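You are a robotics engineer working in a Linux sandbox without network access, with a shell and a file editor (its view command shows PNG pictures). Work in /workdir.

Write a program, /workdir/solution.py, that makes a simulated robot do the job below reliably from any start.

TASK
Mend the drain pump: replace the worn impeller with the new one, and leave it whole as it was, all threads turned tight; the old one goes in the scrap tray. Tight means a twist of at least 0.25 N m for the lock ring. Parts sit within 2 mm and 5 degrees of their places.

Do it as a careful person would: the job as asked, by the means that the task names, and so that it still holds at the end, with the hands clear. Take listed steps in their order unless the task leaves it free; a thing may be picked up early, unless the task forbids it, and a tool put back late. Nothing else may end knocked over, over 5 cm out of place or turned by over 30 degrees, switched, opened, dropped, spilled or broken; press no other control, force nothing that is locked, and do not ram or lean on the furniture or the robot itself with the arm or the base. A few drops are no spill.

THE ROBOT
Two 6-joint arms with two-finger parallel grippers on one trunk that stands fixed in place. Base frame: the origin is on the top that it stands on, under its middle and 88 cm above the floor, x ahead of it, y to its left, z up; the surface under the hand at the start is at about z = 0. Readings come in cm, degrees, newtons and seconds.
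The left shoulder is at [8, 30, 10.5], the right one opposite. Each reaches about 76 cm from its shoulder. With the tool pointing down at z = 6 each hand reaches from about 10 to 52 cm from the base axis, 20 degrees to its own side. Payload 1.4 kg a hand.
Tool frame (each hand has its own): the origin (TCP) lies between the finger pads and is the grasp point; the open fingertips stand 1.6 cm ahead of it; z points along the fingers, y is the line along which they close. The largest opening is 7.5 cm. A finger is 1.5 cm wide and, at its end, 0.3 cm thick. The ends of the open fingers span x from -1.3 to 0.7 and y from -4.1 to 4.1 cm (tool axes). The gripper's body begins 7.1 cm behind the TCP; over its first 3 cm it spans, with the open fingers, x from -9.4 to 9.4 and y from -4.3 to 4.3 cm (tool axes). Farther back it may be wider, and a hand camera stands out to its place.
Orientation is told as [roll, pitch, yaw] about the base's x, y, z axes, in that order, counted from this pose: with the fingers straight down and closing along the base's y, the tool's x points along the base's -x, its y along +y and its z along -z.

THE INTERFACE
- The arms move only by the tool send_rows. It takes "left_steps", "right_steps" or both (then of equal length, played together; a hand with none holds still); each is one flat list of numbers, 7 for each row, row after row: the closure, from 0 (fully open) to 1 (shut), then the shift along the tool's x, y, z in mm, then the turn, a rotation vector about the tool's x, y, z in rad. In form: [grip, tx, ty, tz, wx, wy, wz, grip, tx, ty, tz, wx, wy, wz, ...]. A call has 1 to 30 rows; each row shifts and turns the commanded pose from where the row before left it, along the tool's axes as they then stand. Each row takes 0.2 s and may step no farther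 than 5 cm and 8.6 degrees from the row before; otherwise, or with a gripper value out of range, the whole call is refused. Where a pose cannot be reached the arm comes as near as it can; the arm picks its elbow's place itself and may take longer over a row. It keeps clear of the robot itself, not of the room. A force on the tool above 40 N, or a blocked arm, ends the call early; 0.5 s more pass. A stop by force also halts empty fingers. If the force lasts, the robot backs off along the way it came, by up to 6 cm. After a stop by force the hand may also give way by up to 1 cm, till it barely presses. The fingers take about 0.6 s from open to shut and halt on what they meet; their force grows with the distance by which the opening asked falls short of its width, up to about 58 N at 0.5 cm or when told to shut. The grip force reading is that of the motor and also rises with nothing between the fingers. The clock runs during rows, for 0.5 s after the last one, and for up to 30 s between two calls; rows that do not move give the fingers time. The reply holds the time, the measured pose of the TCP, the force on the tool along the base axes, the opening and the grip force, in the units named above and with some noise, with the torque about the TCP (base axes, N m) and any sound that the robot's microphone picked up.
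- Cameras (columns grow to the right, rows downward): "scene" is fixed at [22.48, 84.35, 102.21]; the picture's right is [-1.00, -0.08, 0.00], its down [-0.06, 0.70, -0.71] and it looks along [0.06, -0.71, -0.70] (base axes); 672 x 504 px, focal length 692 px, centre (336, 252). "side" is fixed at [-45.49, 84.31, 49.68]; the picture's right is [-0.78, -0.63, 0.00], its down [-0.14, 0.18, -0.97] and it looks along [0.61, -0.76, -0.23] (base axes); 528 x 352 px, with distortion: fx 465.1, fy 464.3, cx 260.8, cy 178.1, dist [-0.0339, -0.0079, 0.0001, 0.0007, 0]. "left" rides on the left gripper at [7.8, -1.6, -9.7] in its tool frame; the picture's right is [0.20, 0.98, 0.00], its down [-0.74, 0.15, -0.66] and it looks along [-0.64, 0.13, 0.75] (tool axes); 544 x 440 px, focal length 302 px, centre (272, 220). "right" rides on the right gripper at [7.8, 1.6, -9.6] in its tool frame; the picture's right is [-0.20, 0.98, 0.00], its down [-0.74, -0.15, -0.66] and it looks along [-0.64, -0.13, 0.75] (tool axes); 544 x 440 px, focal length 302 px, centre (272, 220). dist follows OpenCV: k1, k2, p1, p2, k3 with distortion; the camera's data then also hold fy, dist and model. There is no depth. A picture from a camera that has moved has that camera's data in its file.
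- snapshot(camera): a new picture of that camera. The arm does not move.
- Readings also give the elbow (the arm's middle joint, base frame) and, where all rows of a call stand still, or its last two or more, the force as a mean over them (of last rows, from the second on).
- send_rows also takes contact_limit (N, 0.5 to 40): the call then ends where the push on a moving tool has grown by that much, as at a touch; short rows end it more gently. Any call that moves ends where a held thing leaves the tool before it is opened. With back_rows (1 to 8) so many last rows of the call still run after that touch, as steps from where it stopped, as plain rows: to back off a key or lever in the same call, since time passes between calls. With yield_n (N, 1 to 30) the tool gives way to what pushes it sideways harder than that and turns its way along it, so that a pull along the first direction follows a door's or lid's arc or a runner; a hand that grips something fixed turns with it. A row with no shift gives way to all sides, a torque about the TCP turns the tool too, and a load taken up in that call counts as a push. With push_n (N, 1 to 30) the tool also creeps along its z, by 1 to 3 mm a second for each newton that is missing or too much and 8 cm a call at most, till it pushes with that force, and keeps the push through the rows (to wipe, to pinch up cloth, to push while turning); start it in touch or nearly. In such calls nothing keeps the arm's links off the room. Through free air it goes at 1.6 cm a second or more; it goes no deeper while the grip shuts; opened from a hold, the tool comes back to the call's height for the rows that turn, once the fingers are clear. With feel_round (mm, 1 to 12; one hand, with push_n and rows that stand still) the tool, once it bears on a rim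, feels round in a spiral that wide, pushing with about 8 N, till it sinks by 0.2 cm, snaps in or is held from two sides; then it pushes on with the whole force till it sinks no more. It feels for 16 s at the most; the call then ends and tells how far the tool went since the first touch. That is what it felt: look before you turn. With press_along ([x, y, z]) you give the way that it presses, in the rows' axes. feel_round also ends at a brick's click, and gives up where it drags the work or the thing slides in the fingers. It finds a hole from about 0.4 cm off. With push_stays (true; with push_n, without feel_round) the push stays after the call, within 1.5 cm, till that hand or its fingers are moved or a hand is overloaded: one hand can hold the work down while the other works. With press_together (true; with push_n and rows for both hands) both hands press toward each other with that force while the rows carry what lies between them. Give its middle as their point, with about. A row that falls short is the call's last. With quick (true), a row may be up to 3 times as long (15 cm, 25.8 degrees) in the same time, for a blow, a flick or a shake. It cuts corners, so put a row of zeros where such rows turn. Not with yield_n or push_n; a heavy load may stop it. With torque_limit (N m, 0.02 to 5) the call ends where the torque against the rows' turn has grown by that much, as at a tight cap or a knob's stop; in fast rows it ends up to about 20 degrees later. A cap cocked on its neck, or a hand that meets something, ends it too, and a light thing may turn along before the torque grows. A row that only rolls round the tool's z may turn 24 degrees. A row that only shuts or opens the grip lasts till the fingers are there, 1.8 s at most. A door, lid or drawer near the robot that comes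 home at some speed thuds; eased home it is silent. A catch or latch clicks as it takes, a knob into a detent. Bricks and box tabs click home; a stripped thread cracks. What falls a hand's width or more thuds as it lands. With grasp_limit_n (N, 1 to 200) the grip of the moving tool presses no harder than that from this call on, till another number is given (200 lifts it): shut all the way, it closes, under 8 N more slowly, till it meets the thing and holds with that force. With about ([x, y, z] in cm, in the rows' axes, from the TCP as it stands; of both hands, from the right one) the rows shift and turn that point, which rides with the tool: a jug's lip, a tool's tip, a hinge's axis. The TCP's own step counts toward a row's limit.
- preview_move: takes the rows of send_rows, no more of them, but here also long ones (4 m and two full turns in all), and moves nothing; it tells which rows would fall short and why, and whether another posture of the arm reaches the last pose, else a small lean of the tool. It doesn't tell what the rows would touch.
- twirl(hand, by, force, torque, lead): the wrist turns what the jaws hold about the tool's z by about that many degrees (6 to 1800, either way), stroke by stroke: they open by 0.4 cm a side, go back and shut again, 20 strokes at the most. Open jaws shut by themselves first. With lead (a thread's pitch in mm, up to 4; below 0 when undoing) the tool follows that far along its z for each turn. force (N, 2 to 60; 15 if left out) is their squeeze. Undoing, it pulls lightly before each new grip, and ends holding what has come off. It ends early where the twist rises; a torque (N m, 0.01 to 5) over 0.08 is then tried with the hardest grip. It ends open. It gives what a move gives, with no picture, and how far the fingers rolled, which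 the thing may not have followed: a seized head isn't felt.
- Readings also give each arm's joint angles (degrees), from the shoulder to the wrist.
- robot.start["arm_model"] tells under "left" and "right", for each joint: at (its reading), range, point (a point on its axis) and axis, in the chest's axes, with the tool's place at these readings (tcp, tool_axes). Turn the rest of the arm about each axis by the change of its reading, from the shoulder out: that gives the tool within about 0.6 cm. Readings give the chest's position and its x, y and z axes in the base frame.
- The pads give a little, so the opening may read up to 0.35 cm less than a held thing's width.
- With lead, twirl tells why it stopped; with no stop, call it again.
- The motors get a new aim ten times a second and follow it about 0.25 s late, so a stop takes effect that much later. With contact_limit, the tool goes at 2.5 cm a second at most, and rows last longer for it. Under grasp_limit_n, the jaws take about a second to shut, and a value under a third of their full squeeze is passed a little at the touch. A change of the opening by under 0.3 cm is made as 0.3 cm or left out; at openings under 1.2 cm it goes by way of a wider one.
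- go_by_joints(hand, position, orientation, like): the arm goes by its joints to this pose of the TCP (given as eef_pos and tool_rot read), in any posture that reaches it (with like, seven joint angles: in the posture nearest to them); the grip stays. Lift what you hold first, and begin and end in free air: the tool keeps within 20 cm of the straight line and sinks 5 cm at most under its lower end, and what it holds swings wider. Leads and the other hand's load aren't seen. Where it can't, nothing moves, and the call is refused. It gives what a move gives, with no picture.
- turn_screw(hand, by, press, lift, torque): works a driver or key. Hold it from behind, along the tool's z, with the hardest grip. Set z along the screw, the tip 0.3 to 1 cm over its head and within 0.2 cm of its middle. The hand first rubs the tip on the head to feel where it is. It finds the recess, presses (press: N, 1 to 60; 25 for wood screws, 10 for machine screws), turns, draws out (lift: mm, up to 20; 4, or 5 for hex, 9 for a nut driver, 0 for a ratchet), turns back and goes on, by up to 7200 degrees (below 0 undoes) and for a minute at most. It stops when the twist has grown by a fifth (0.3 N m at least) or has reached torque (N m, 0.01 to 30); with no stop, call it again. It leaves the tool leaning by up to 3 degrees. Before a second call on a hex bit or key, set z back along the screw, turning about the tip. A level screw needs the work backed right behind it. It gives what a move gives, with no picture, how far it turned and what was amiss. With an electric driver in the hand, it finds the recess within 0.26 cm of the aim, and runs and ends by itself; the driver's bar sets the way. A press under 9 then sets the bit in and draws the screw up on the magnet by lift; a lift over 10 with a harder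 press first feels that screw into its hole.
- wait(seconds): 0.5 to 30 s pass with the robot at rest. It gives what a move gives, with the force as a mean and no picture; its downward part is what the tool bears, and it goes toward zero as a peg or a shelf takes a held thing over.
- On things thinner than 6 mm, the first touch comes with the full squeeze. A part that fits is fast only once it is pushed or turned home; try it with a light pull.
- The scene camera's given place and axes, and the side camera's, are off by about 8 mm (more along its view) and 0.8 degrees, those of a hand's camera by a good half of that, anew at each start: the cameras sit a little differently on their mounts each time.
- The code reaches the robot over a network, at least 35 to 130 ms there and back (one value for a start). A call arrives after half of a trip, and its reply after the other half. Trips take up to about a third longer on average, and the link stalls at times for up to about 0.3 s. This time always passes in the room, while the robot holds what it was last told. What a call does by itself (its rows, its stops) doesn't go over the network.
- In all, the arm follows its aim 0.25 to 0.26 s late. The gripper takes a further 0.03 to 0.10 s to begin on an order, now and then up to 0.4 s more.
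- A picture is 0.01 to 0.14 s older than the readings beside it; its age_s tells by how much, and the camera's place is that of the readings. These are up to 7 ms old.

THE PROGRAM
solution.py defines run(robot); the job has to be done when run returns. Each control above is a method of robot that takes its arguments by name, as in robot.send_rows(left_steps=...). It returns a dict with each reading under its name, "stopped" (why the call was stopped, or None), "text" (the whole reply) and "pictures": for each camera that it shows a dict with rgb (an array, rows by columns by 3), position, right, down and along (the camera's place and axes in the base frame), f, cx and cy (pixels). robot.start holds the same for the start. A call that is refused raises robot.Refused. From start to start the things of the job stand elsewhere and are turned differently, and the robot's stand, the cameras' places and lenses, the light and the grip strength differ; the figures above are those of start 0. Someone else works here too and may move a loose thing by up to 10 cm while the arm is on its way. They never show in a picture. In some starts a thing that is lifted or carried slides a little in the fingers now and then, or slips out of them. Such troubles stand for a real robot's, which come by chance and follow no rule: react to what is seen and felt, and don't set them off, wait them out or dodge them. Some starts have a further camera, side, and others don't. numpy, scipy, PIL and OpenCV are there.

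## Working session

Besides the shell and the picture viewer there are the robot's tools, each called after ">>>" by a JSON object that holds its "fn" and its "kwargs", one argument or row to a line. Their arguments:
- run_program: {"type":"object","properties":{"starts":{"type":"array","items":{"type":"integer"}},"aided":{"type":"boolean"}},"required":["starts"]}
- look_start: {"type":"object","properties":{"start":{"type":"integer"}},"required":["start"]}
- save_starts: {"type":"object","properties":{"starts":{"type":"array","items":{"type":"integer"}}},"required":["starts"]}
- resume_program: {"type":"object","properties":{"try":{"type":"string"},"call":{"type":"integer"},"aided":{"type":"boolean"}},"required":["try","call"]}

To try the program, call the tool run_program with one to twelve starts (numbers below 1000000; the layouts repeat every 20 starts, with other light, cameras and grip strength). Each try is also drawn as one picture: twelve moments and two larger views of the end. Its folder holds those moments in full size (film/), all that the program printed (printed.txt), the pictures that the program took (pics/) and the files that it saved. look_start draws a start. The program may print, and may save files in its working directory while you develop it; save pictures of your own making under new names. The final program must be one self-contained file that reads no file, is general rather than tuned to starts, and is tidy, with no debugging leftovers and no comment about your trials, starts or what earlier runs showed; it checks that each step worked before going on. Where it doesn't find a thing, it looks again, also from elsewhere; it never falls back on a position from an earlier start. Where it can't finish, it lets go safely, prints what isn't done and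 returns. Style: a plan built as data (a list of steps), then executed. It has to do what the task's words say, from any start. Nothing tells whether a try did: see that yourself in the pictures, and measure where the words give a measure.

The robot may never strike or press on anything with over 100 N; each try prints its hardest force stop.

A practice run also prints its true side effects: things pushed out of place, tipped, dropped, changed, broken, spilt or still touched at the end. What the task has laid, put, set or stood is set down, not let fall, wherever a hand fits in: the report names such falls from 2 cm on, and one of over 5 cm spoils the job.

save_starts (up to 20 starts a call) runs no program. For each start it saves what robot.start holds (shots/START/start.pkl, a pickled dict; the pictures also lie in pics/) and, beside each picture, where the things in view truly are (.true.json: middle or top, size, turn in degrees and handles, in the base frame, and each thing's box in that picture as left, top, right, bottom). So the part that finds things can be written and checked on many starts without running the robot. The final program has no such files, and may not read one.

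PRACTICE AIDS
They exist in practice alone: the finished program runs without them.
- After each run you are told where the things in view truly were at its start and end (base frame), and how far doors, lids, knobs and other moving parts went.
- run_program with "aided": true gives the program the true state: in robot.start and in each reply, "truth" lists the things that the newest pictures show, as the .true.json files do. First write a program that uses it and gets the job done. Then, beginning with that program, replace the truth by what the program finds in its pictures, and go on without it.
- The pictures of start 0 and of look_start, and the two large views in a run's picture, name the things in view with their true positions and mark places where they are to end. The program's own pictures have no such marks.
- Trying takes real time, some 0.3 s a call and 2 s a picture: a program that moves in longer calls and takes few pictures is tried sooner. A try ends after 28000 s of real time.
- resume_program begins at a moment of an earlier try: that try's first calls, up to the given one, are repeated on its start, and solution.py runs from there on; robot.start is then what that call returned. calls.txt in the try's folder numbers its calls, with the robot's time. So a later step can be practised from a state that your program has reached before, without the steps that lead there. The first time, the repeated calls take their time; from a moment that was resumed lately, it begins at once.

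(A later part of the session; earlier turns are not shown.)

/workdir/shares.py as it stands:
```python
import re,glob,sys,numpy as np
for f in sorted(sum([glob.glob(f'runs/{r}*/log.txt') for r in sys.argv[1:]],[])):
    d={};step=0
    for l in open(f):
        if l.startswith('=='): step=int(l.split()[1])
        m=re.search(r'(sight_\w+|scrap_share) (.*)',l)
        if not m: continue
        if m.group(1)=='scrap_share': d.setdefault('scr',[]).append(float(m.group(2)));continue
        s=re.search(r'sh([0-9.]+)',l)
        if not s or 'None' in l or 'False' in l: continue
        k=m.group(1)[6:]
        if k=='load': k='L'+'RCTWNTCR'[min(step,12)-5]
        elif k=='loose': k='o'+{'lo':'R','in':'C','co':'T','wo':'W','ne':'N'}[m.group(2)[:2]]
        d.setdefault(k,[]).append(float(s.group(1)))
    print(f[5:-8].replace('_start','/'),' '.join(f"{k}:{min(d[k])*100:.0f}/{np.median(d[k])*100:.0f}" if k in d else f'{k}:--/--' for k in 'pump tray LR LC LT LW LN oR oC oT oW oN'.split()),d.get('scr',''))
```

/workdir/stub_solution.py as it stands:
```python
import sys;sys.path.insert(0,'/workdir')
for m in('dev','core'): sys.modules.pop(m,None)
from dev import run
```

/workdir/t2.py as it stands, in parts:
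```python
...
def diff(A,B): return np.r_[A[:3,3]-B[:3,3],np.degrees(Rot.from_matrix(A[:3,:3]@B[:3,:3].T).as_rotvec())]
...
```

>>> {"fn": "save_starts", "kwargs": {
  "starts": [700000,700021,700042,700063,700084,700105,700126,700147,700168,700190,700211,700232,700253,700274,700295,700316,700337,700358,700379,700400]
}}

```text
shots/700000: start.pkl, pics/000_scene.true.json, pics/000_right.true.json, pics/000_left.true.json, pics/000_side.true.json
shots/700021: start.pkl, pics/000_scene.true.json, pics/000_right.true.json, pics/000_left.true.json, pics/000_side.true.json
shots/700042: start.pkl, pics/000_scene.true.json, pics/000_right.true.json, pics/000_left.true.json, pics/000_side.true.json
shots/700063: start.pkl, pics/000_scene.true.json, pics/000_right.true.json, pics/000_left.true.json, pics/000_side.true.json
shots/700084: start.pkl, pics/000_scene.true.json, pics/000_right.true.json, pics/000_left.true.json, pics/000_side.true.json
shots/700105: start.pkl, pics/000_scene.true.json, pics/000_right.true.json, pics/000_left.true.json, pics/000_side.true.json
shots/700126: start.pkl, pics/000_scene.true.json, pics/000_right.true.json, pics/000_left.true.json, pics/000_side.true.json
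shots/700147: start.pkl, pics/000_scene.true.json, pics/000_right.true.json, pics/000_left.true.json, pics/000_side.true.json
shots/700168: start.pkl, pics/000_scene.true.json, pics/000_right.true.json, pics/000_left.true.json, pics/000_side.true.json
shots/700190: start.pkl, pics/000_scene.true.json, pics/000_right.true.json, pics/000_left.true.json, pics/000_side.true.json
shots/700211: start.pkl, pics/000_scene.true.json, pics/000_right.true.json, pics/000_left.true.json, pics/000_side.true.json
shots/700232: start.pkl, pics/000_scene.true.json, pics/000_right.true.json, pics/000_left.true.json, pics/000_side.true.json
shots/700253: start.pkl, pics/000_scene.true.json, pics/000_right.true.json, pics/000_left.true.json, pics/000_side.true.json
shots/700274: start.pkl, pics/000_scene.true.json, pics/000_right.true.json, pics/000_left.true.json, pics/000_side.true.json
shots/700295: start.pkl, pics/000_scene.true.json, pics/000_right.true.json, pics/000_left.true.json, pics/000_side.true.json
shots/700316: start.pkl, pics/000_scene.true.json, pics/000_right.true.json, pics/000_left.true.json, pics/000_side.true.json
shots/700337: start.pkl, pics/000_scene.true.json, pics/000_right.true.json, pics/000_left.true.json, pics/000_side.true.json
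shots/700358: start.pkl, pics/000_scene.true.json, pics/000_right.true.json, pics/000_left.true.json, pics/000_side.true.json
shots/700379: start.pkl, pics/000_scene.true.json, pics/000_right.true.json, pics/000_left.true.json, pics/000_side.true.json
shots/700400: start.pkl, pics/000_scene.true.json, pics/000_right.true.json, pics/000_left.true.json, pics/000_side.true.json
```

>>> {"fn": "save_starts", "kwargs": {
  "starts": [710001,710002,710003,710004,710005,710006,710007,710008,710010,710011,710012,710013,710014,710015,710016,710017,710018,710019,710020,710021]
}}

```text
shots/710001: start.pkl, pics/000_scene.true.json, pics/000_right.true.json, pics/000_left.true.json, pics/000_side.true.json
shots/710002: start.pkl, pics/000_scene.true.json, pics/000_right.true.json, pics/000_left.true.json, pics/000_side.true.json
shots/710003: start.pkl, pics/000_scene.true.json, pics/000_right.true.json, pics/000_left.true.json, pics/000_side.true.json
shots/710004: start.pkl, pics/000_scene.true.json, pics/000_right.true.json, pics/000_left.true.json, pics/000_side.true.json
shots/710005: start.pkl, pics/000_scene.true.json, pics/000_right.true.json, pics/000_left.true.json, pics/000_side.true.json
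shots/710006: start.pkl, pics/000_scene.true.json, pics/000_right.true.json, pics/000_left.true.json, pics/000_side.true.json
shots/710007: start.pkl, pics/000_scene.true.json, pics/000_right.true.json, pics/000_left.true.json, pics/000_side.true.json
shots/710008: start.pkl, pics/000_scene.true.json, pics/000_right.true.json, pics/000_left.true.json, pics/000_side.true.json
shots/710010: start.pkl, pics/000_scene.true.json, pics/000_right.true.json, pics/000_left.true.json, pics/000_side.true.json
shots/710011: start.pkl, pics/000_scene.true.json, pics/000_right.true.json, pics/000_left.true.json, pics/000_side.true.json
shots/710012: start.pkl, pics/000_scene.true.json, pics/000_right.true.json, pics/000_left.true.json, pics/000_side.true.json
shots/710013: start.pkl, pics/000_scene.true.json, pics/000_right.true.json, pics/000_left.true.json, pics/000_side.true.json
shots/710014: start.pkl, pics/000_scene.true.json, pics/000_right.true.json, pics/000_left.true.json, pics/000_side.true.json
shots/710015: start.pkl, pics/000_scene.true.json, pics/000_right.true.json, pics/000_left.true.json, pics/000_side.true.json
shots/710016: start.pkl, pics/000_scene.true.json, pics/000_right.true.json, pics/000_left.true.json, pics/000_side.true.json
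shots/710017: start.pkl, pics/000_scene.true.json, pics/000_right.true.json, pics/000_left.true.json, pics/000_side.true.json
shots/710018: start.pkl, pics/000_scene.true.json, pics/000_right.true.json, pics/000_left.true.json, pics/000_side.true.json
shots/710019: start.pkl, pics/000_scene.true.json, pics/000_right.true.json, pics/000_left.true.json, pics/000_side.true.json
shots/710020: start.pkl, pics/000_scene.true.json, pics/000_right.true.json, pics/000_left.true.json, pics/000_side.true.json
shots/710021: start.pkl, pics/000_scene.true.json, pics/000_right.true.json, pics/000_left.true.json, pics/000_side.true.json
```

>>> {"fn": "save_starts", "kwargs": {
  "starts": [720001,720002,720003,720004,720005,720006,720007,720008,720010,720011,720012,720013,720014,720015,720016,720017,720018,720019,720020,720022]
}}

```text
shots/720001: start.pkl, pics/000_scene.true.json, pics/000_right.true.json, pics/000_left.true.json, pics/000_side.true.json
shots/720002: start.pkl, pics/000_scene.true.json, pics/000_right.true.json, pics/000_left.true.json, pics/000_side.true.json
shots/720003: start.pkl, pics/000_scene.true.json, pics/000_right.true.json, pics/000_left.true.json, pics/000_side.true.json
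shots/720004: start.pkl, pics/000_scene.true.json, pics/000_right.true.json, pics/000_left.true.json, pics/000_side.true.json
shots/720005: start.pkl, pics/000_scene.true.json, pics/000_right.true.json, pics/000_left.true.json, pics/000_side.true.json
shots/720006: start.pkl, pics/000_scene.true.json, pics/000_right.true.json, pics/000_left.true.json, pics/000_side.true.json
shots/720007: start.pkl, pics/000_scene.true.json, pics/000_right.true.json, pics/000_left.true.json, pics/000_side.true.json
shots/720008: start.pkl, pics/000_scene.true.json, pics/000_right.true.json, pics/000_left.true.json, pics/000_side.true.json
shots/720010: start.pkl, pics/000_scene.true.json, pics/000_right.true.json, pics/000_left.true.json, pics/000_side.true.json
shots/720011: start.pkl, pics/000_scene.true.json, pics/000_right.true.json, pics/000_left.true.json, pics/000_side.true.json
shots/720012: start.pkl, pics/000_scene.true.json, pics/000_right.true.json, pics/000_left.true.json, pics/000_side.true.json
shots/720013: start.pkl, pics/000_scene.true.json, pics/000_right.true.json, pics/000_left.true.json, pics/000_side.true.json
shots/720014: start.pkl, pics/000_scene.true.json, pics/000_right.true.json, pics/000_left.true.json, pics/000_side.true.json
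shots/720015: start.pkl, pics/000_scene.true.json, pics/000_right.true.json, pics/000_left.true.json, pics/000_side.true.json
shots/720016: start.pkl, pics/000_scene.true.json, pics/000_right.true.json, pics/000_left.true.json, pics/000_side.true.json
shots/720017: start.pkl, pics/000_scene.true.json, pics/000_right.true.json, pics/000_left.true.json, pics/000_side.true.json
shots/720018: start.pkl, pics/000_scene.true.json, pics/000_right.true.json, pics/000_left.true.json, pics/000_side.true.json
shots/720019: start.pkl, pics/000_scene.true.json, pics/000_right.true.json, pics/000_left.true.json, pics/000_side.true.json
shots/720020: start.pkl, pics/000_scene.true.json, pics/000_right.true.json, pics/000_left.true.json, pics/000_side.true.json
shots/720022: start.pkl, pics/000_scene.true.json, pics/000_right.true.json, pics/000_left.true.json, pics/000_side.true.json
```

>>> {"fn": "save_starts", "kwargs": {
  "starts": [730001,730002,730003,730004,730005,730006,730007,730008,730010,730011,730012,730013,730014,730015,730016,730017,730018,730019,730020,730023]
}}

```text
shots/730001: start.pkl, pics/000_scene.true.json, pics/000_right.true.json, pics/000_left.true.json, pics/000_side.true.json
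shots/730002: start.pkl, pics/000_scene.true.json, pics/000_right.true.json, pics/000_left.true.json, pics/000_side.true.json
shots/730003: start.pkl, pics/000_scene.true.json, pics/000_right.true.json, pics/000_left.true.json, pics/000_side.true.json
shots/730004: start.pkl, pics/000_scene.true.json, pics/000_right.true.json, pics/000_left.true.json, pics/000_side.true.json
shots/730005: start.pkl, pics/000_scene.true.json, pics/000_right.true.json, pics/000_left.true.json, pics/000_side.true.json
shots/730006: start.pkl, pics/000_scene.true.json, pics/000_right.true.json, pics/000_left.true.json, pics/000_side.true.json
shots/730007: start.pkl, pics/000_scene.true.json, pics/000_right.true.json, pics/000_left.true.json, pics/000_side.true.json
shots/730008: start.pkl, pics/000_scene.true.json, pics/000_right.true.json, pics/000_left.true.json, pics/000_side.true.json
shots/730010: start.pkl, pics/000_scene.true.json, pics/000_right.true.json, pics/000_left.true.json, pics/000_side.true.json
shots/730011: start.pkl, pics/000_scene.true.json, pics/000_right.true.json, pics/000_left.true.json, pics/000_side.true.json
shots/730012: start.pkl, pics/000_scene.true.json, pics/000_right.true.json, pics/000_left.true.json, pics/000_side.true.json
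shots/730013: start.pkl, pics/000_scene.true.json, pics/000_right.true.json, pics/000_left.true.json, pics/000_side.true.json
shots/730014: start.pkl, pics/000_scene.true.json, pics/000_right.true.json, pics/000_left.true.json, pics/000_side.true.json
shots/730015: start.pkl, pics/000_scene.true.json, pics/000_right.true.json, pics/000_left.true.json, pics/000_side.true.json
shots/730016: start.pkl, pics/000_scene.true.json, pics/000_right.true.json, pics/000_left.true.json, pics/000_side.true.json
shots/730017: start.pkl, pics/000_scene.true.json, pics/000_right.true.json, pics/000_left.true.json, pics/000_side.true.json
shots/730018: start.pkl, pics/000_scene.true.json, pics/000_right.true.json, pics/000_left.true.json, pics/000_side.true.json
shots/730019: start.pkl, pics/000_scene.true.json, pics/000_right.true.json, pics/000_left.true.json, pics/000_side.true.json
shots/730020: start.pkl, pics/000_scene.true.json, pics/000_right.true.json, pics/000_left.true.json, pics/000_side.true.json
shots/730023: start.pkl, pics/000_scene.true.json, pics/000_right.true.json, pics/000_left.true.json, pics/000_side.true.json
```

>>> {"fn": "save_starts", "kwargs": {
  "starts": [740001,740002,740003,740004,740005,740006,740007,740008,740010,740011,740012,740013,740014,740015,740016,740017,740018,740019,740020,740024]
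}}

```text
shots/740001: start.pkl, pics/000_scene.true.json, pics/000_right.true.json, pics/000_left.true.json, pics/000_side.true.json
shots/740002: start.pkl, pics/000_scene.true.json, pics/000_right.true.json, pics/000_left.true.json, pics/000_side.true.json
shots/740003: start.pkl, pics/000_scene.true.json, pics/000_right.true.json, pics/000_left.true.json, pics/000_side.true.json
shots/740004: start.pkl, pics/000_scene.true.json, pics/000_right.true.json, pics/000_left.true.json, pics/000_side.true.json
shots/740005: start.pkl, pics/000_scene.true.json, pics/000_right.true.json, pics/000_left.true.json, pics/000_side.true.json
shots/740006: start.pkl, pics/000_scene.true.json, pics/000_right.true.json, pics/000_left.true.json, pics/000_side.true.json
shots/740007: start.pkl, pics/000_scene.true.json, pics/000_right.true.json, pics/000_left.true.json, pics/000_side.true.json
shots/740008: start.pkl, pics/000_scene.true.json, pics/000_right.true.json, pics/000_left.true.json, pics/000_side.true.json
shots/740010: start.pkl, pics/000_scene.true.json, pics/000_right.true.json, pics/000_left.true.json, pics/000_side.true.json
shots/740011: start.pkl, pics/000_scene.true.json, pics/000_right.true.json, pics/000_left.true.json, pics/000_side.true.json
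shots/740012: start.pkl, pics/000_scene.true.json, pics/000_right.true.json, pics/000_left.true.json, pics/000_side.true.json
shots/740013: start.pkl, pics/000_scene.true.json, pics/000_right.true.json, pics/000_left.true.json, pics/000_side.true.json
shots/740014: start.pkl, pics/000_scene.true.json, pics/000_right.true.json, pics/000_left.true.json, pics/000_side.true.json
shots/740015: start.pkl, pics/000_scene.true.json, pics/000_right.true.json, pics/000_left.true.json, pics/000_side.true.json
shots/740016: start.pkl, pics/000_scene.true.json, pics/000_right.true.json, pics/000_left.true.json, pics/000_side.true.json
shots/740017: start.pkl, pics/000_scene.true.json, pics/000_right.true.json, pics/000_left.true.json, pics/000_side.true.json
shots/740018: start.pkl, pics/000_scene.true.json, pics/000_right.true.json, pics/000_left.true.json, pics/000_side.true.json
shots/740019: start.pkl, pics/000_scene.true.json, pics/000_right.true.json, pics/000_left.true.json, pics/000_side.true.json
shots/740020: start.pkl, pics/000_scene.true.json, pics/000_right.true.json, pics/000_left.true.json, pics/000_side.true.json
shots/740024: start.pkl, pics/000_scene.true.json, pics/000_right.true.json, pics/000_left.true.json, pics/000_side.true.json
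```

```bash
cd /workdir; cat > t35.py <<'E'
import glob,os,re,numpy as np,cv2
from PIL import Image
rows=[]
dirs=sorted(glob.glob('shots/7*'))+['runs/051_start56094','runs/046_start22062','runs/046_start36075','runs/051_start53091','runs/051_start57095']
for r in dirs:
    s=int(re.findall(r'\d+',r)[-1])
    for side in('left','right'):
        f=f'{r}/pics/000_{side}.png'
        if not os.path.exists(f): continue
        im=np.array(Image.open(f).convert('RGB')).astype(np.float32)
        top=im[:110].reshape(-1,3);wood=top[(top[:,0]-top[:,2]>15)]
        fing=np.r_[im[330:380,90:150].reshape(-1,3),im[330:380,400:450].reshape(-1,3)];fm=np.median(fing,0)
        g=im[340:380,100:140,1];noise=np.std(g-cv2.blur(g,(5,5)))
        G=im[150:330,:,1];gx=abs(np.diff(G,axis=1)).max(1);sharp=np.median(gx/(abs(G[:,8:]-G[:,:-8]).max(1)+1))
        w=np.percentile(wood,70,axis=0)
        rows.append((s,side,w[2],w[1],fm.max(),fm[0]/fm[2],np.median(wood[:,0]/wood[:,2].clip(1)),noise,sharp,np.median(wood[:,1]*2/(wood[:,0]+wood[:,2]))))
names='blue green finger fcast wcast noise sharp gtint'.split()
for side in('left','right'):
    R=[r for r in rows if r[1]==side];print(side,len(R))
    for k,n in enumerate(names):
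        if n=='green': continue
        S=sorted(R,key=lambda r:r[2+k]);print(' ',n,' '.join(f'{r[0]}:{r[2+k]:.3g}' for r in S[:3]),'| %.3g |'%S[len(S)//2][2+k],' '.join(f'{r[0]}:{r[2+k]:.3g}' for r in S[-4:]))
E
python t35.py
```

```text
left 106
  blue 730001:95 710011:100 700021:101 | 147 | 740017:180 730010:189 710016:192 730006:194
  finger 710014:14 730001:14 710003:15 | 28 | 720008:50 730002:52 730010:52 720014:64
  fcast 720008:0.88 720014:0.984 710007:1 | 1.44 | 720022:2.17 700021:2.33 730001:2.33 730017:2.57
  wcast 730006:1.3 710015:1.31 730005:1.32 | 1.49 | 700126:1.69 710011:1.7 710014:1.72 740020:1.73
  noise 720014:0.627 720022:1.32 710014:1.58 | 5.03 | 730014:8.92 740020:9.89 710021:10.9 740012:11.1
  sharp 710014:0.384 740015:0.386 36075:0.398 | 0.679 | 720020:0.998 730017:1.01 700105:1.04 710018:1.04
  gtint 720008:0.993 700000:1.01 710004:1.01 | 1.04 | 730007:1.07 730016:1.08 740015:1.08 700253:1.1
right 106
  blue 57095:78 36075:95 740018:97 | 127 | 700400:168 730011:172 730002:173 53091:198
  finger 710003:18 740018:20 740013:22 | 38 | 730007:74 720022:76 730018:78 740020:79
  fcast 22062:0.913 710008:0.926 740008:0.93 | 1.3 | 740002:1.78 710002:1.94 56094:2 730016:2.14
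  wcast 710001:1.5 700126:1.53 740020:1.53 | 1.87 | 710014:2.19 740015:2.25 36075:2.3 730016:2.36
  noise 740018:1.04 700337:1.29 730016:1.47 | 4.55 | 53091:8.29 740006:8.82 730013:9.35 730017:10.1
  sharp 710011:0.355 720013:0.361 720011:0.362 | 0.639 | 700147:0.961 720006:0.977 720016:0.996 720020:1.01
  gtint 700190:0.973 730016:0.981 710004:0.982 | 1.03 | 700400:1.06 730007:1.06 730013:1.06 730001:1.07
```

```bash
cd /workdir && echo '{}' > devcfg.json && cp stub_solution.py solution.py
```

```text
(no output)
```

>>> {"fn": "run_program", "kwargs": {
  "starts": [56094,730006,710016,730001,730016,720014,730002,740020,730018,710014],
  "aided": true
}}

```text
start 56094: the program ran to its end; ended at 586 s after 364 calls; force stops 0; side effects: none; picture: runs/058_start56094/film.png
truly, at the start (base frame, cm): inlet cover middle [32.0, -5.0, 13.0], turned -90.0 degrees; new impeller middle [33.1, 19.3, 2.7], turned -179.0 degrees; lock ring middle [32.0, -5.0, 11.0], turned -90.0 degrees; scrap top [39.0, -25.0, 1.3], turned -90.0 degrees; scrap tray middle [39.0, -25.0, 2.0], turned -90.0 degrees; wringer crank middle [34.5, 47.0, 14.5], turned to 0.0 degrees (shut 0.0, open 360.0); scrubbing brush middle [55.0, -35.0, 2.0], turned -165.0 degrees; wringer top roller middle [33.0, 47.0, 19.9], turned to -0.0 degrees (shut 0.0, open 360.0); crank washer crank middle [25.0, -41.0, 21.9], turned to -0.0 degrees (shut 0.0, open 360.0); island cupboard drawer middle [46.2, 27.0, -14.3], slid to 0.0 (shut 0.0, open 42.0); drain pump middle [32.0, -5.0, 5.9], turned -90.0 degrees; pump board middle [33.0, -5.0, 1.0], turned -90.0 degrees; soap bar middle [58.0, -49.0, 1.7], turned -110.0 degrees; pump leaflet middle [57.0, -5.0, 14.3], turned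 -90.0 degrees; crank washer middle [25.0, -62.2, 12.0], turned 90.0 degrees
truly, at the end (base frame, cm): inlet cover middle [32.0, -4.9, 13.0], turned -93.0 degrees; new impeller middle [32.0, -4.9, 10.3], turned 117.0 degrees; lock ring middle [32.0, -4.9, 11.0], turned -65.0 degrees; worn impeller middle [38.8, -25.3, 3.1], turned -124.0 degrees; scrap top [39.0, -25.0, 1.3], turned -90.0 degrees; crank washer crank middle [25.0, -41.0, 21.9], turned to -0.0 degrees (shut 0.0, open 360.0); wringer top roller middle [33.0, 47.0, 19.9], turned to -0.0 degrees (shut 0.0, open 360.0); wringer crank middle [34.5, 47.0, 14.5], turned to 0.0 degrees (shut 0.0, open 360.0); scrap tray middle [39.0, -25.0, 2.0], turned -90.0 degrees; drain pump middle [32.0, -4.9, 5.9], turned -91.0 degrees; pump board middle [33.0, -5.0, 1.0], turned -90.0 degrees; scrubbing brush middle [55.0, -35.0, 2.0], turned -165.0 degrees; pump leaflet middle [57.0, -5.0, 14.3], turned -90.0 degrees; crank washer middle [25.0, -62.2, 12.0], turned 90.0 degrees; island cupboard drawer middle [46.2, 27.0, -14.3], slid to 0.0 (shut 0.0, open 42.0); soap bar middle [58.0, -49.0, 1.7], turned -110.0 degrees
truly, parts that move: wringer crank turns from 0 (shut) to 360 (open) degrees: 0 at the start, 0 to 0 on the way, 0 at the end; wringer top roller turns from 0 (shut) to 360 (open) degrees: -0 at the start, -0 to -0 on the way, -0 at the end; crank washer crank turns from 0 (shut) to 360 (open) degrees: -0 at the start, -0 to -0 on the way, -0 at the end; island cupboard drawer slides from 0 (shut) to 420 (open) mm: 0 at the start, 0 to 0 on the way, 0 at the end
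360   the twist on the lock ring reads 1.15 N m
done 364 947s

start 730006: the program ran to its end; ended at 582 s after 376 calls; force stops 0; side effects: none; picture: runs/058_start730006/film.png
truly, at the start (base frame, cm): coin trap middle [32.0, -10.0, 11.6], turned -90.0 degrees; inlet cover middle [32.0, -10.0, 13.0], turned -90.0 degrees; new impeller middle [30.4, 4.6, 2.7], turned 30.0 degrees; lock ring middle [32.0, -10.0, 11.0], turned -90.0 degrees; scrap top [39.0, -30.0, 1.3], turned -90.0 degrees; scrap tray middle [39.0, -30.0, 2.0], turned -90.0 degrees; wringer crank middle [34.5, 42.0, 14.5], turned to 0.0 degrees (shut 0.0, open 360.0); wringer top roller middle [33.0, 42.0, 19.9], turned to -0.0 degrees (shut 0.0, open 360.0); scrubbing brush middle [55.0, -40.0, 2.0], turned -165.0 degrees; drain pump middle [32.0, -10.0, 5.9], turned -90.0 degrees; pump leaflet middle [57.7, -13.0, 14.3], turned -90.0 degrees; pump board middle [33.0, -10.0, 1.0], turned -90.0 degrees; crank washer crank middle [25.0, -46.0, 21.9], turned to -0.0 degrees (shut 0.0, open 360.0); soap bar middle [58.0, -54.0, 1.7], turned -110.0 degrees; crank washer middle [25.0, -67.2, 12.0], turned 90.0 degrees
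truly, at the end (base frame, cm): coin trap middle [31.9, -10.0, 11.6], turned -98.0 degrees; inlet cover middle [31.9, -10.0, 13.0], turned -84.0 degrees; new impeller middle [31.9, -10.0, 10.3], turned 19.0 degrees; lock ring middle [31.9, -10.0, 11.0], turned -90.0 degrees; worn impeller middle [38.9, -30.2, 3.1], turned -126.0 degrees; scrap top [39.0, -30.0, 1.3], turned -90.0 degrees; crank washer crank middle [25.0, -46.0, 21.9], turned to -0.0 degrees (shut 0.0, open 360.0); wringer top roller middle [33.0, 42.0, 19.9], turned to -0.0 degrees (shut 0.0, open 360.0); wringer crank middle [34.5, 42.0, 14.5], turned to 0.0 degrees (shut 0.0, open 360.0); scrap tray middle [39.0, -30.0, 2.0], turned -90.0 degrees; drain pump middle [31.9, -10.0, 5.9], turned -90.0 degrees; pump board middle [33.0, -10.0, 1.0], turned -90.0 degrees; scrubbing brush middle [55.0, -40.0, 2.0], turned -165.0 degrees; pump leaflet middle [57.7, -13.0, 14.3], turned -90.0 degrees; crank washer middle [25.0, -67.2, 12.0], turned 90.0 degrees; soap bar middle [58.0, -54.0, 1.7], turned -110.0 degrees
truly, parts that move: wringer crank turns from 0 (shut) to 360 (open) degrees: 0 at the start, 0 to 0 on the way, 0 at the end; wringer top roller turns from 0 (shut) to 360 (open) degrees: -0 at the start, -0 to -0 on the way, -0 at the end; crank washer crank turns from 0 (shut) to 360 (open) degrees: -0 at the start, -0 to -0 on the way, -0 at the end
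372   the twist on the lock ring reads 1.01 N m
done 376 942s

start 710016: the program ran to its end; ended at 577 s after 360 calls; force stops 0; side effects: none; picture: runs/058_start710016/film.png
truly, at the start (base frame, cm): coin trap middle [32.0, -5.0, 11.6], turned -90.0 degrees; inlet cover middle [32.0, -5.0, 13.0], turned -90.0 degrees; new impeller middle [34.6, 13.4, 2.7], turned 41.0 degrees; lock ring middle [32.0, -5.0, 11.0], turned -90.0 degrees; scrap top [39.0, -25.0, 1.3], turned -90.0 degrees; scrap tray middle [39.0, -25.0, 2.0], turned -90.0 degrees; wringer crank middle [34.5, 47.0, 14.5], turned to 0.0 degrees (shut 0.0, open 360.0); scrubbing brush middle [55.0, -35.0, 2.0], turned -165.0 degrees; wringer top roller middle [33.0, 47.0, 19.9], turned to -0.0 degrees (shut 0.0, open 360.0); crank washer crank middle [25.0, -41.0, 21.9], turned to -0.0 degrees (shut 0.0, open 360.0); drain pump middle [32.0, -5.0, 5.9], turned -90.0 degrees; pump board middle [33.0, -5.0, 1.0], turned -90.0 degrees; soap bar middle [58.0, -49.0, 1.7], turned -110.0 degrees; pump leaflet middle [58.1, -5.5, 14.3], turned -90.0 degrees; crank washer middle [25.0, -62.2, 12.0], turned 90.0 degrees; crank washer paddle middle [25.0, -63.0, 5.2], turned to -0.0 degrees (shut 0.0, open 360.0)
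truly, at the end (base frame, cm): coin trap middle [32.0, -4.9, 11.6], turned -98.0 degrees; inlet cover middle [32.0, -4.9, 13.0], turned -165.0 degrees; new impeller middle [32.0, -4.9, 10.3], turned 17.0 degrees; lock ring middle [32.0, -4.9, 11.0], turned -83.0 degrees; worn impeller middle [38.9, -25.4, 3.1], turned -126.0 degrees; scrap top [39.0, -25.0, 1.3], turned -90.0 degrees; crank washer crank middle [25.0, -41.0, 21.9], turned to -0.0 degrees (shut 0.0, open 360.0); wringer top roller middle [33.0, 47.0, 19.9], turned to -0.0 degrees (shut 0.0, open 360.0); wringer crank middle [34.5, 47.0, 14.5], turned to 0.0 degrees (shut 0.0, open 360.0); scrap tray middle [39.0, -25.0, 2.0], turned -90.0 degrees; drain pump middle [32.0, -4.9, 5.9], turned -91.0 degrees; pump board middle [33.0, -5.0, 1.0], turned -90.0 degrees; scrubbing brush middle [55.0, -35.0, 2.0], turned -165.0 degrees; pump leaflet middle [58.1, -5.5, 14.3], turned -90.0 degrees; crank washer middle [25.0, -62.2, 12.0], turned 90.0 degrees; crank washer paddle middle [25.0, -63.0, 5.2], turned to -0.0 degrees (shut 0.0, open 360.0)
truly, parts that move: wringer crank turns from 0 (shut) to 360 (open) degrees: 0 at the start, 0 to 0 on the way, 0 at the end; wringer top roller turns from 0 (shut) to 360 (open) degrees: -0 at the start, -0 to -0 on the way, -0 at the end; crank washer crank turns from 0 (shut) to 360 (open) degrees: -0 at the start, -0 to -0 on the way, -0 at the end; crank washer paddle turns from 0 (shut) to 360 (open) degrees: -0 at the start, -0 to -0 on the way, -0 at the end
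356   the twist on the lock ring reads 1.03 N m
done 360 894s

start 730001: the program ran to its end; ended at 572 s after 356 calls; force stops 0; side effects: none; picture: runs/058_start730001/film.png
truly, at the start (base frame, cm): coin trap middle [32.0, -10.0, 11.6], turned -90.0 degrees; inlet cover middle [32.0, -10.0, 13.0], turned -90.0 degrees; new impeller middle [34.3, 9.6, 2.7], turned -76.0 degrees; lock ring middle [32.0, -10.0, 11.0], turned -90.0 degrees; scrap top [39.0, -30.0, 1.3], turned -90.0 degrees; scrap tray middle [39.0, -30.0, 2.0], turned -90.0 degrees; wringer crank middle [34.5, 42.0, 14.5], turned to 0.0 degrees (shut 0.0, open 360.0); wringer top roller middle [33.0, 42.0, 19.9], turned to -0.0 degrees (shut 0.0, open 360.0); scrubbing brush middle [55.0, -40.0, 2.0], turned -165.0 degrees; drain pump middle [32.0, -10.0, 5.9], turned -90.0 degrees; pump board middle [33.0, -10.0, 1.0], turned -90.0 degrees; crank washer crank middle [25.0, -46.0, 21.9], turned to -0.0 degrees (shut 0.0, open 360.0); pump leaflet middle [57.0, -10.0, 14.3], turned -90.0 degrees; soap bar middle [58.0, -54.0, 1.7], turned -110.0 degrees; crank washer middle [25.0, -67.2, 12.0], turned 90.0 degrees; crank washer paddle middle [25.0, -68.0, 5.2], turned to -0.0 degrees (shut 0.0, open 360.0)
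truly, at the end (base frame, cm): coin trap middle [32.0, -10.0, 11.6], turned -89.0 degrees; inlet cover middle [32.0, -10.0, 13.0], turned -90.0 degrees; new impeller middle [31.9, -10.0, 10.3], turned -130.0 degrees; lock ring middle [31.9, -10.0, 11.0], turned -51.0 degrees; worn impeller middle [38.9, -29.8, 3.1], turned -126.0 degrees; scrap top [39.0, -30.0, 1.3], turned -90.0 degrees; crank washer crank middle [25.0, -46.0, 21.9], turned to -0.0 degrees (shut 0.0, open 360.0); wringer top roller middle [33.0, 42.0, 19.9], turned to -0.0 degrees (shut 0.0, open 360.0); wringer crank middle [34.5, 42.0, 14.5], turned to 0.0 degrees (shut 0.0, open 360.0); scrap tray middle [39.0, -30.0, 2.0], turned -90.0 degrees; drain pump middle [31.9, -10.0, 5.9], turned -90.0 degrees; pump board middle [33.0, -10.0, 1.0], turned -90.0 degrees; scrubbing brush middle [55.0, -40.0, 2.0], turned -165.0 degrees; pump leaflet middle [57.0, -10.0, 14.3], turned -90.0 degrees; crank washer middle [25.0, -67.2, 12.0], turned 90.0 degrees; crank washer paddle middle [25.0, -68.0, 5.2], turned to -0.0 degrees (shut 0.0, open 360.0)
truly, parts that move: wringer crank turns from 0 (shut) to 360 (open) degrees: 0 at the start, 0 to 0 on the way, 0 at the end; wringer top roller turns from 0 (shut) to 360 (open) degrees: -0 at the start, -0 to -0 on the way, -0 at the end; crank washer crank turns from 0 (shut) to 360 (open) degrees: -0 at the start, -0 to -0 on the way, -0 at the end; crank washer paddle turns from 0 (shut) to 360 (open) degrees: -0 at the start, -0 to -0 on the way, -0 at the end
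352   the twist on the lock ring reads 1.01 N m
done 356 881s

start 730016: the program ran to its end; ended at 593 s after 360 calls; force stops 0; side effects: none; picture: runs/058_start730016/film.png
truly, at the start (base frame, cm): inlet cover middle [32.0, -5.0, 13.0], turned -90.0 degrees; new impeller middle [34.6, 13.4, 2.7], turned 41.0 degrees; lock ring middle [32.0, -5.0, 11.0], turned -90.0 degrees; scrap top [39.0, -25.0, 1.3], turned -90.0 degrees; scrap tray middle [39.0, -25.0, 2.0], turned -90.0 degrees; wringer crank middle [34.5, 47.0, 14.5], turned to 0.0 degrees (shut 0.0, open 360.0); scrubbing brush middle [55.0, -35.0, 2.0], turned -165.0 degrees; wringer top roller middle [33.0, 47.0, 19.9], turned to -0.0 degrees (shut 0.0, open 360.0); crank washer crank middle [25.0, -41.0, 21.9], turned to -0.0 degrees (shut 0.0, open 360.0); drain pump middle [32.0, -5.0, 5.9], turned -90.0 degrees; pump board middle [33.0, -5.0, 1.0], turned -90.0 degrees; soap bar middle [58.0, -49.0, 1.7], turned -110.0 degrees; pump leaflet middle [58.1, -5.5, 14.3], turned -90.0 degrees; crank washer middle [25.0, -62.2, 12.0], turned 90.0 degrees
truly, at the end (base frame, cm): coin trap middle [32.0, -5.0, 11.6], turned -99.0 degrees; inlet cover middle [31.9, -5.0, 13.0], turned -110.0 degrees; new impeller middle [32.0, -5.0, 10.3], turned 17.0 degrees; lock ring middle [32.0, -5.0, 11.0], turned -84.0 degrees; worn impeller middle [39.0, -25.2, 3.1], turned -124.0 degrees; scrap top [39.0, -25.0, 1.3], turned -90.0 degrees; crank washer crank middle [25.0, -41.0, 21.9], turned to -0.0 degrees (shut 0.0, open 360.0); wringer top roller middle [33.0, 47.0, 19.9], turned to -0.0 degrees (shut 0.0, open 360.0); wringer crank middle [34.5, 47.0, 14.5],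 turned to 0.0 degrees (shut 0.0, open 360.0); scrap tray middle [39.0, -25.0, 2.0], turned -90.0 degrees; drain pump middle [32.0, -5.0, 5.9], turned -90.0 degrees; pump board middle [33.0, -5.0, 1.0], turned -90.0 degrees; scrubbing brush middle [55.0, -35.0, 2.0], turned -165.0 degrees; crank washer middle [25.0, -62.2, 12.0], turned 90.0 degrees; pump leaflet middle [58.1, -5.5, 14.3], turned -90.0 degrees; soap bar middle [58.0, -49.0, 1.7], turned -110.0 degrees
truly, parts that move: wringer crank turns from 0 (shut) to 360 (open) degrees: 0 at the start, 0 to 0 on the way, 0 at the end; wringer top roller turns from 0 (shut) to 360 (open) degrees: -0 at the start, -0 to -0 on the way, -0 at the end; crank washer crank turns from 0 (shut) to 360 (open) degrees: -0 at the start, -0 to -0 on the way, -0 at the end
356   the twist on the lock ring reads 1.01 N m
done 360 956s

start 720014: the program ran to its end; ended at 579 s after 368 calls; force stops 0; side effects: none; picture: runs/058_start720014/film.png
truly, at the start (base frame, cm): coin trap middle [32.0, -5.0, 11.6], turned -90.0 degrees; inlet cover middle [32.0, -5.0, 13.0], turned -90.0 degrees; new impeller middle [33.1, 19.3, 2.7], turned -179.0 degrees; lock ring middle [32.0, -5.0, 11.0], turned -90.0 degrees; scrap top [39.0, -25.0, 1.3], turned -90.0 degrees; scrap tray middle [39.0, -25.0, 2.0], turned -90.0 degrees; wringer crank middle [34.5, 47.0, 14.5], turned to 0.0 degrees (shut 0.0, open 360.0); scrubbing brush middle [55.0, -35.0, 2.0], turned -165.0 degrees; wringer top roller middle [33.0, 47.0, 19.9], turned to -0.0 degrees (shut 0.0, open 360.0); crank washer crank middle [25.0, -41.0, 21.9], turned to -0.0 degrees (shut 0.0, open 360.0); drain pump middle [32.0, -5.0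, 5.9], turned -90.0 degrees; pump board middle [33.0, -5.0, 1.0], turned -90.0 degrees; soap bar middle [58.0, -49.0, 1.7], turned -110.0 degrees; pump leaflet middle [57.0, -5.0, 14.3], turned -90.0 degrees; crank washer middle [25.0, -62.2, 12.0], turned 90.0 degrees; crank washer paddle middle [25.0, -63.0, 5.2], turned to -0.0 degrees (shut 0.0, open 360.0)
truly, at the end (base frame, cm): coin trap middle [32.0, -4.9, 11.6], turned -95.0 degrees; inlet cover middle [32.0, -4.9, 13.0], turned -95.0 degrees; new impeller middle [32.0, -5.0, 10.3], turned 117.0 degrees; lock ring middle [32.0, -5.0, 11.0], turned -42.0 degrees; worn impeller middle [38.8, -25.1, 3.1], turned -124.0 degrees; scrap top [39.0, -25.0, 1.3], turned -90.0 degrees; crank washer crank middle [25.0, -41.0, 21.9], turned to -0.0 degrees (shut 0.0, open 360.0); wringer top roller middle [33.0, 47.0, 19.9], turned to -0.0 degrees (shut 0.0, open 360.0); wringer crank middle [34.5, 47.0, 14.5], turned to 0.0 degrees (shut 0.0, open 360.0); scrap tray middle [39.0, -25.0, 2.0], turned -90.0 degrees; drain pump middle [32.0, -5.0, 5.9], turned -91.0 degrees; pump board middle [33.0, -5.0, 1.0], turned -90.0 degrees; scrubbing brush middle [55.0, -35.0, 2.0], turned -165.0 degrees; pump leaflet middle [57.0, -5.0, 14.3], turned -90.0 degrees; crank washer middle [25.0, -62.2, 12.0], turned 90.0 degrees; crank washer paddle middle [25.0, -63.0, 5.2], turned to -0.0 degrees (shut 0.0, open 360.0)
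truly, parts that move: wringer crank turns from 0 (shut) to 360 (open) degrees: 0 at the start, 0 to 0 on the way, 0 at the end; wringer top roller turns from 0 (shut) to 360 (open) degrees: -0 at the start, -0 to -0 on the way, -0 at the end; crank washer crank turns from 0 (shut) to 360 (open) degrees: -0 at the start, -0 to -0 on the way, -0 at the end; crank washer paddle turns from 0 (shut) to 360 (open) degrees: -0 at the start, -0 to -0 on the way, -0 at the end
252   the lock ring is not where it was
364   the twist on the lock ring reads 0.99 N m
done 368 888s

start 730002: the program ran to its end; ended at 612 s after 392 calls; force stops 0; side effects: none; picture: runs/058_start730002/film.png
truly, at the start (base frame, cm): inlet cover middle [32.0, -5.0, 13.0], turned -90.0 degrees; new impeller middle [33.3, 7.9, 2.7], turned -94.0 degrees; lock ring middle [32.0, -5.0, 11.0], turned -90.0 degrees; scrap top [39.0, -25.0, 1.3], turned -90.0 degrees; scrap tray middle [39.0, -25.0, 2.0], turned -90.0 degrees; wringer crank middle [34.5, 47.0, 14.5], turned to 0.0 degrees (shut 0.0, open 360.0); scrubbing brush middle [55.0, -35.0, 2.0], turned -165.0 degrees; wringer top roller middle [33.0, 47.0, 19.9], turned to -0.0 degrees (shut 0.0, open 360.0); crank washer crank middle [25.0, -41.0, 21.9], turned to -0.0 degrees (shut 0.0, open 360.0); drain pump middle [32.0, -5.0, 5.9], turned -90.0 degrees; pump board middle [33.0, -5.0, 1.0], turned -90.0 degrees; soap bar middle [58.0, -49.0, 1.7], turned -110.0 degrees; pump leaflet middle [57.0, -5.0, 14.3], turned -90.0 degrees; drawer unit top drawer middle [46.2, -47.0, -14.3], slid to 0.0 (shut 0.0, open 42.0); crank washer middle [25.0, -62.2, 12.0], turned 90.0 degrees
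truly, at the end (base frame, cm): inlet cover middle [32.0, -4.9, 13.0], turned -93.0 degrees; new impeller middle [32.0, -4.9, 10.3], turned -108.0 degrees; lock ring middle [32.0, -4.9, 11.0], turned -59.0 degrees; worn impeller middle [38.9, -25.1, 3.1], turned -126.0 degrees; scrap top [39.0, -25.0, 1.3], turned -90.0 degrees; crank washer crank middle [25.0, -41.0, 21.9], turned to -0.0 degrees (shut 0.0, open 360.0); wringer top roller middle [33.0, 47.0, 19.9], turned to -0.0 degrees (shut 0.0, open 360.0); wringer crank middle [34.5, 47.0, 14.5], turned to 0.0 degrees (shut 0.0, open 360.0); scrap tray middle [39.0, -25.0, 2.0], turned -90.0 degrees; drain pump middle [32.0, -4.9, 5.9], turned -91.0 degrees; pump board middle [33.0, -5.0, 1.0], turned -90.0 degrees; scrubbing brush middle [55.0, -35.0, 2.0], turned -165.0 degrees; pump leaflet middle [57.0, -5.0, 14.3], turned -90.0 degrees; crank washer middle [25.0, -62.2, 12.0], turned 90.0 degrees; soap bar middle [58.0, -49.0, 1.7], turned -110.0 degrees
truly, parts that move: wringer crank turns from 0 (shut) to 360 (open) degrees: 0 at the start, 0 to 0 on the way, 0 at the end; wringer top roller turns from 0 (shut) to 360 (open) degrees: -0 at the start, -0 to -0 on the way, -0 at the end; crank washer crank turns from 0 (shut) to 360 (open) degrees: -0 at the start, -0 to -0 on the way, -0 at the end; drawer unit top drawer slides from 0 (shut) to 420 (open) mm: 0 at the start, 0 to 0 on the way, 0 at the end
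321   the twist on the lock ring reads 0.11 N m
388   the twist on the lock ring reads 0.99 N m
done 392 979s

start 740020: the program ran to its end; ended at 565 s after 361 calls; force stops 0; side effects: none; picture: runs/058_start740020/film.png
truly, at the start (base frame, cm): coin trap middle [32.0, -10.0, 11.6], turned -90.0 degrees; inlet cover middle [32.0, -10.0, 13.0], turned -90.0 degrees; new impeller middle [31.5, 12.6, 2.7], turned -76.0 degrees; lock ring middle [32.0, -10.0, 11.0], turned -90.0 degrees; scrap top [39.0, -30.0, 1.3], turned -90.0 degrees; scrap tray middle [39.0, -30.0, 2.0], turned -90.0 degrees; wringer crank middle [34.5, 42.0, 14.5], turned to 0.0 degrees (shut 0.0, open 360.0); wringer top roller middle [33.0, 42.0, 19.9], turned to -0.0 degrees (shut 0.0, open 360.0); scrubbing brush middle [55.0, -40.0, 2.0], turned -165.0 degrees; drain pump middle [32.0, -10.0, 5.9], turned -90.0 degrees; pump board middle [33.0, -10.0, 1.0], turned -90.0 degrees; crank washer crank middle [25.0, -46.0, 21.9], turned to -0.0 degrees (shut 0.0, open 360.0); pump leaflet middle [60.0, -10.9, 14.3], turned -91.0 degrees; soap bar middle [58.0, -54.0, 1.7], turned -110.0 degrees; crank washer middle [25.0, -67.2, 12.0], turned 90.0 degrees; crank washer paddle middle [25.0, -68.0, 5.2], turned to -0.0 degrees (shut 0.0, open 360.0)
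truly, at the end (base frame, cm): coin trap middle [31.9, -9.9, 11.6], turned -95.0 degrees; inlet cover middle [31.9, -9.9, 13.0], turned -91.0 degrees; new impeller middle [32.0, -9.9, 10.3], turned -129.0 degrees; lock ring middle [32.0, -9.9, 11.0], turned -52.0 degrees; worn impeller middle [39.0, -30.1, 3.1], turned -126.0 degrees; scrap top [39.0, -30.0, 1.3], turned -90.0 degrees; crank washer crank middle [25.0, -46.0, 21.9], turned to -0.0 degrees (shut 0.0, open 360.0); wringer top roller middle [33.0, 42.0, 19.9], turned to -0.0 degrees (shut 0.0, open 360.0); wringer crank middle [34.5, 42.0, 14.5], turned to 0.0 degrees (shut 0.0, open 360.0); scrap tray middle [39.0, -30.0, 2.0], turned -90.0 degrees; drain pump middle [32.0, -9.9, 5.9], turned -91.0 degrees; pump board middle [33.0, -10.0, 1.0], turned -90.0 degrees; scrubbing brush middle [55.0, -40.0, 2.0], turned -165.0 degrees; crank washer middle [25.0, -67.2, 12.0], turned 90.0 degrees; pump leaflet middle [60.0, -10.9, 14.3], turned -91.0 degrees; crank washer paddle middle [25.0, -68.0, 5.2], turned to -0.0 degrees (shut 0.0, open 360.0)
truly, parts that move: wringer crank turns from 0 (shut) to 360 (open) degrees: 0 at the start, 0 to 0 on the way, 0 at the end; wringer top roller turns from 0 (shut) to 360 (open) degrees: -0 at the start, -0 to -0 on the way, -0 at the end; crank washer crank turns from 0 (shut) to 360 (open) degrees: -0 at the start, -0 to -0 on the way, -0 at the end; crank washer paddle turns from 0 (shut) to 360 (open) degrees: -0 at the start, -0 to -0 on the way, -0 at the end
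357   the twist on the lock ring reads 1.08 N m
done 361 862s

start 730018: the program ran to its end; ended at 574 s after 348 calls; force stops 0; side effects: none; picture: runs/058_start730018/film.png
truly, at the start (base frame, cm): coin trap middle [32.0, -5.0, 11.6], turned -90.0 degrees; inlet cover middle [32.0, -5.0, 13.0], turned -90.0 degrees; new impeller middle [31.4, 12.2, 2.7], turned 151.0 degrees; lock ring middle [32.0, -5.0, 11.0], turned -90.0 degrees; scrap top [39.0, -25.0, 1.3], turned -90.0 degrees; scrap tray middle [39.0, -25.0, 2.0], turned -90.0 degrees; wringer crank middle [34.5, 47.0, 14.5], turned to 0.0 degrees (shut 0.0, open 360.0); scrubbing brush middle [55.0, -35.0, 2.0], turned -165.0 degrees; wringer top roller middle [33.0, 47.0, 19.9], turned to -0.0 degrees (shut 0.0, open 360.0); crank washer crank middle [25.0, -41.0, 21.9], turned to -0.0 degrees (shut 0.0, open 360.0); drain pump middle [32.0, -5.0, 5.9], turned -90.0 degrees; pump board middle [33.0, -5.0, 1.0], turned -90.0 degrees; soap bar middle [58.0, -49.0, 1.7], turned -110.0 degrees; pump leaflet middle [57.0, -5.0, 14.3], turned -90.0 degrees; crank washer middle [25.0, -62.2, 12.0], turned 90.0 degrees
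truly, at the end (base frame, cm): coin trap middle [32.0, -4.9, 11.6], turned -152.0 degrees; inlet cover middle [32.0, -4.9, 13.0], turned -96.0 degrees; new impeller middle [32.0, -4.9, 10.3], turned 133.0 degrees; lock ring middle [32.0, -4.9, 11.0], turned -52.0 degrees; worn impeller middle [39.1, -25.0, 3.1], turned -124.0 degrees; scrap top [39.0, -25.0, 1.3], turned -90.0 degrees; crank washer crank middle [25.0, -41.0, 21.9], turned to -0.0 degrees (shut 0.0, open 360.0); wringer top roller middle [33.0, 47.0, 19.9], turned to -0.0 degrees (shut 0.0, open 360.0); wringer crank middle [34.5, 47.0, 14.5], turned to 0.0 degrees (shut 0.0, open 360.0); scrap tray middle [39.0, -25.0, 2.0], turned -90.0 degrees; drain pump middle [32.0, -4.9, 5.9], turned -91.0 degrees; pump board middle [33.0, -5.0, 1.0], turned -90.0 degrees; scrubbing brush middle [55.0, -35.0, 2.0], turned -165.0 degrees; pump leaflet middle [57.0, -5.0, 14.3], turned -90.0 degrees; crank washer middle [25.0, -62.2, 12.0], turned 90.0 degrees; soap bar middle [58.0, -49.0, 1.7], turned -110.0 degrees
truly, parts that move: wringer crank turns from 0 (shut) to 360 (open) degrees: 0 at the start, 0 to 0 on the way, 0 at the end; wringer top roller turns from 0 (shut) to 360 (open) degrees: -0 at the start, -0 to -0 on the way, -0 at the end; crank washer crank turns from 0 (shut) to 360 (open) degrees: -0 at the start, -0 to -0 on the way, -0 at the end
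344   the twist on the lock ring reads 0.99 N m
done 348 876s

start 710014: the program ran to its end; ended at 597 s after 356 calls; force stops 0; side effects: none; picture: runs/058_start710014/film.png
truly, at the start (base frame, cm): coin trap middle [32.0, -5.0, 11.6], turned -90.0 degrees; inlet cover middle [32.0, -5.0, 13.0], turned -90.0 degrees; new impeller middle [33.1, 19.3, 2.7], turned -179.0 degrees; lock ring middle [32.0, -5.0, 11.0], turned -90.0 degrees; scrap top [39.0, -25.0, 1.3], turned -90.0 degrees; scrap tray middle [39.0, -25.0, 2.0], turned -90.0 degrees; wringer crank middle [34.5, 47.0, 14.5], turned to 0.0 degrees (shut 0.0, open 360.0); scrubbing brush middle [55.0, -35.0, 2.0], turned -165.0 degrees; wringer top roller middle [33.0, 47.0, 19.9], turned to -0.0 degrees (shut 0.0, open 360.0); crank washer crank middle [25.0, -41.0, 21.9], turned to -0.0 degrees (shut 0.0, open 360.0); drain pump middle [32.0, -5.0, 5.9], turned -90.0 degrees; pump board middle [33.0, -5.0, 1.0], turned -90.0 degrees; soap bar middle [58.0, -49.0, 1.7], turned -110.0 degrees; pump leaflet middle [57.0, -5.0, 14.3], turned -90.0 degrees; crank washer middle [25.0, -62.2, 12.0], turned 90.0 degrees
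truly, at the end (base frame, cm): coin trap middle [32.0, -5.0, 11.6], turned -92.0 degrees; inlet cover middle [31.9, -5.0, 13.0], turned -92.0 degrees; new impeller middle [32.0, -5.0, 10.3], turned 117.0 degrees; lock ring middle [32.0, -5.0, 11.0], turned -55.0 degrees; worn impeller middle [38.8, -25.2, 3.1], turned -124.0 degrees; scrap top [39.0, -25.0, 1.3], turned -90.0 degrees; crank washer crank middle [25.0, -41.0, 21.9], turned to -0.0 degrees (shut 0.0, open 360.0); wringer top roller middle [33.0, 47.0, 19.9], turned to -0.0 degrees (shut 0.0, open 360.0); wringer crank middle [34.5, 47.0, 14.5], turned to 0.0 degrees (shut 0.0, open 360.0); scrap tray middle [39.0, -25.0, 2.0], turned -90.0 degrees; drain pump middle [32.0, -5.0, 5.9], turned -91.0 degrees; pump board middle [33.0, -5.0, 1.0], turned -90.0 degrees; scrubbing brush middle [55.0, -35.0, 2.0], turned -165.0 degrees; pump leaflet middle [57.0, -5.0, 14.3], turned -90.0 degrees; crank washer middle [25.0, -62.2, 12.0], turned 90.0 degrees; soap bar middle [58.0, -49.0, 1.7], turned -110.0 degrees
truly, parts that move: wringer crank turns from 0 (shut) to 360 (open) degrees: 0 at the start, 0 to 0 on the way, 0 at the end; wringer top roller turns from 0 (shut) to 360 (open) degrees: -0 at the start, -0 to -0 on the way, -0 at the end; crank washer crank turns from 0 (shut) to 360 (open) degrees: -0 at the start, -0 to -0 on the way, -0 at the end
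352   the twist on the lock ring reads 1.01 N m
done 356 892s
```

```bash
cd /workdir && cp core.py solution.py && python shares.py 053
```

```text
(no output)
```

```bash
cd /workdir && cmp core.py solution.py && cmp core_v10.py solution.py && echo same && awk 'length > 120' solution.py | wc -l && grep -n -E '^(import|from) ' solution.py | tr '\n' ';' && grep -c -i -E 'truth|open\(|pickle' solution.py; python shares.py 058
```

```text
same
0
7:import itertools;8:import math;9:from collections import namedtuple;10:from contextlib import suppress;11:from dataclasses import dataclass;12:from functools import lru_cache;14:import cv2;15:import numpy as np;16:from numpy.linalg import inv, norm;17:from scipy.spatial.transform import Rotation;0
058/56094 pump:71/85 tray:80/86 LR:74/75 LC:88/91 LT:78/83 LW:83/84 LN:68/72 oR:83/88 oC:79/86 oT:77/89 oW:73/73 oN:43/63 [0.006, 0.09]
058/710014 pump:24/83 tray:75/86 LR:81/84 LC:74/93 LT:81/84 LW:78/80 LN:80/87 oR:92/94 oC:53/78 oT:84/88 oW:87/87 oN:76/79 [0.001, 0.095]
058/710016 pump:64/85 tray:78/86 LR:81/84 LC:88/90 LT:79/84 LW:77/86 LN:75/80 oR:89/92 oC:72/83 oT:76/89 oW:72/72 oN:71/76 [0.006, 0.078]
058/720014 pump:75/86 tray:77/84 LR:79/85 LC:84/90 LT:78/82 LW:77/84 LN:73/75 oR:87/94 oC:83/89 oT:78/92 oW:68/68 oN:65/70 [0.004, 0.102]
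058/730001 pump:60/84 tray:75/88 LR:77/80 LC:89/92 LT:75/82 LW:80/82 LN:61/64 oR:84/92 oC:66/73 oT:85/89 oW:83/83 oN:60/69 [0.011, 0.099]
058/730002 pump:19/87 tray:79/85 LR:78/81 LC:88/90 LT:78/83 LW:81/86 LN:74/77 oR:85/88 oC:82/89 oT:76/88 oW:61/61 oN:69/77 [0.002, 0.088]
058/730006 pump:68/86 tray:80/88 LR:83/86 LC:92/94 LT:78/84 LW:83/84 LN:67/72 oR:89/94 oC:81/88 oT:84/90 oW:72/72 oN:66/71 [0.005, 0.102]
058/730016 pump:15/87 tray:77/81 LR:81/82 LC:85/90 LT:79/84 LW:75/80 LN:72/79 oR:86/90 oC:54/63 oT:82/92 oW:95/95 oN:70/72 [0.01, 0.076]
058/730018 pump:16/83 tray:79/83 LR:85/91 LC:90/92 LT:81/83 LW:81/84 LN:71/72 oR:86/96 oC:71/74 oT:81/86 oW:96/96 oN:73/74 [0.0, 0.1]
058/740020 pump:59/83 tray:79/85 LR:83/86 LC:90/96 LT:78/84 LW:80/83 LN:74/79 oR:84/92 oC:82/84 oT:81/87 oW:100/100 oN:64/71 [0.002, 0.1]
```

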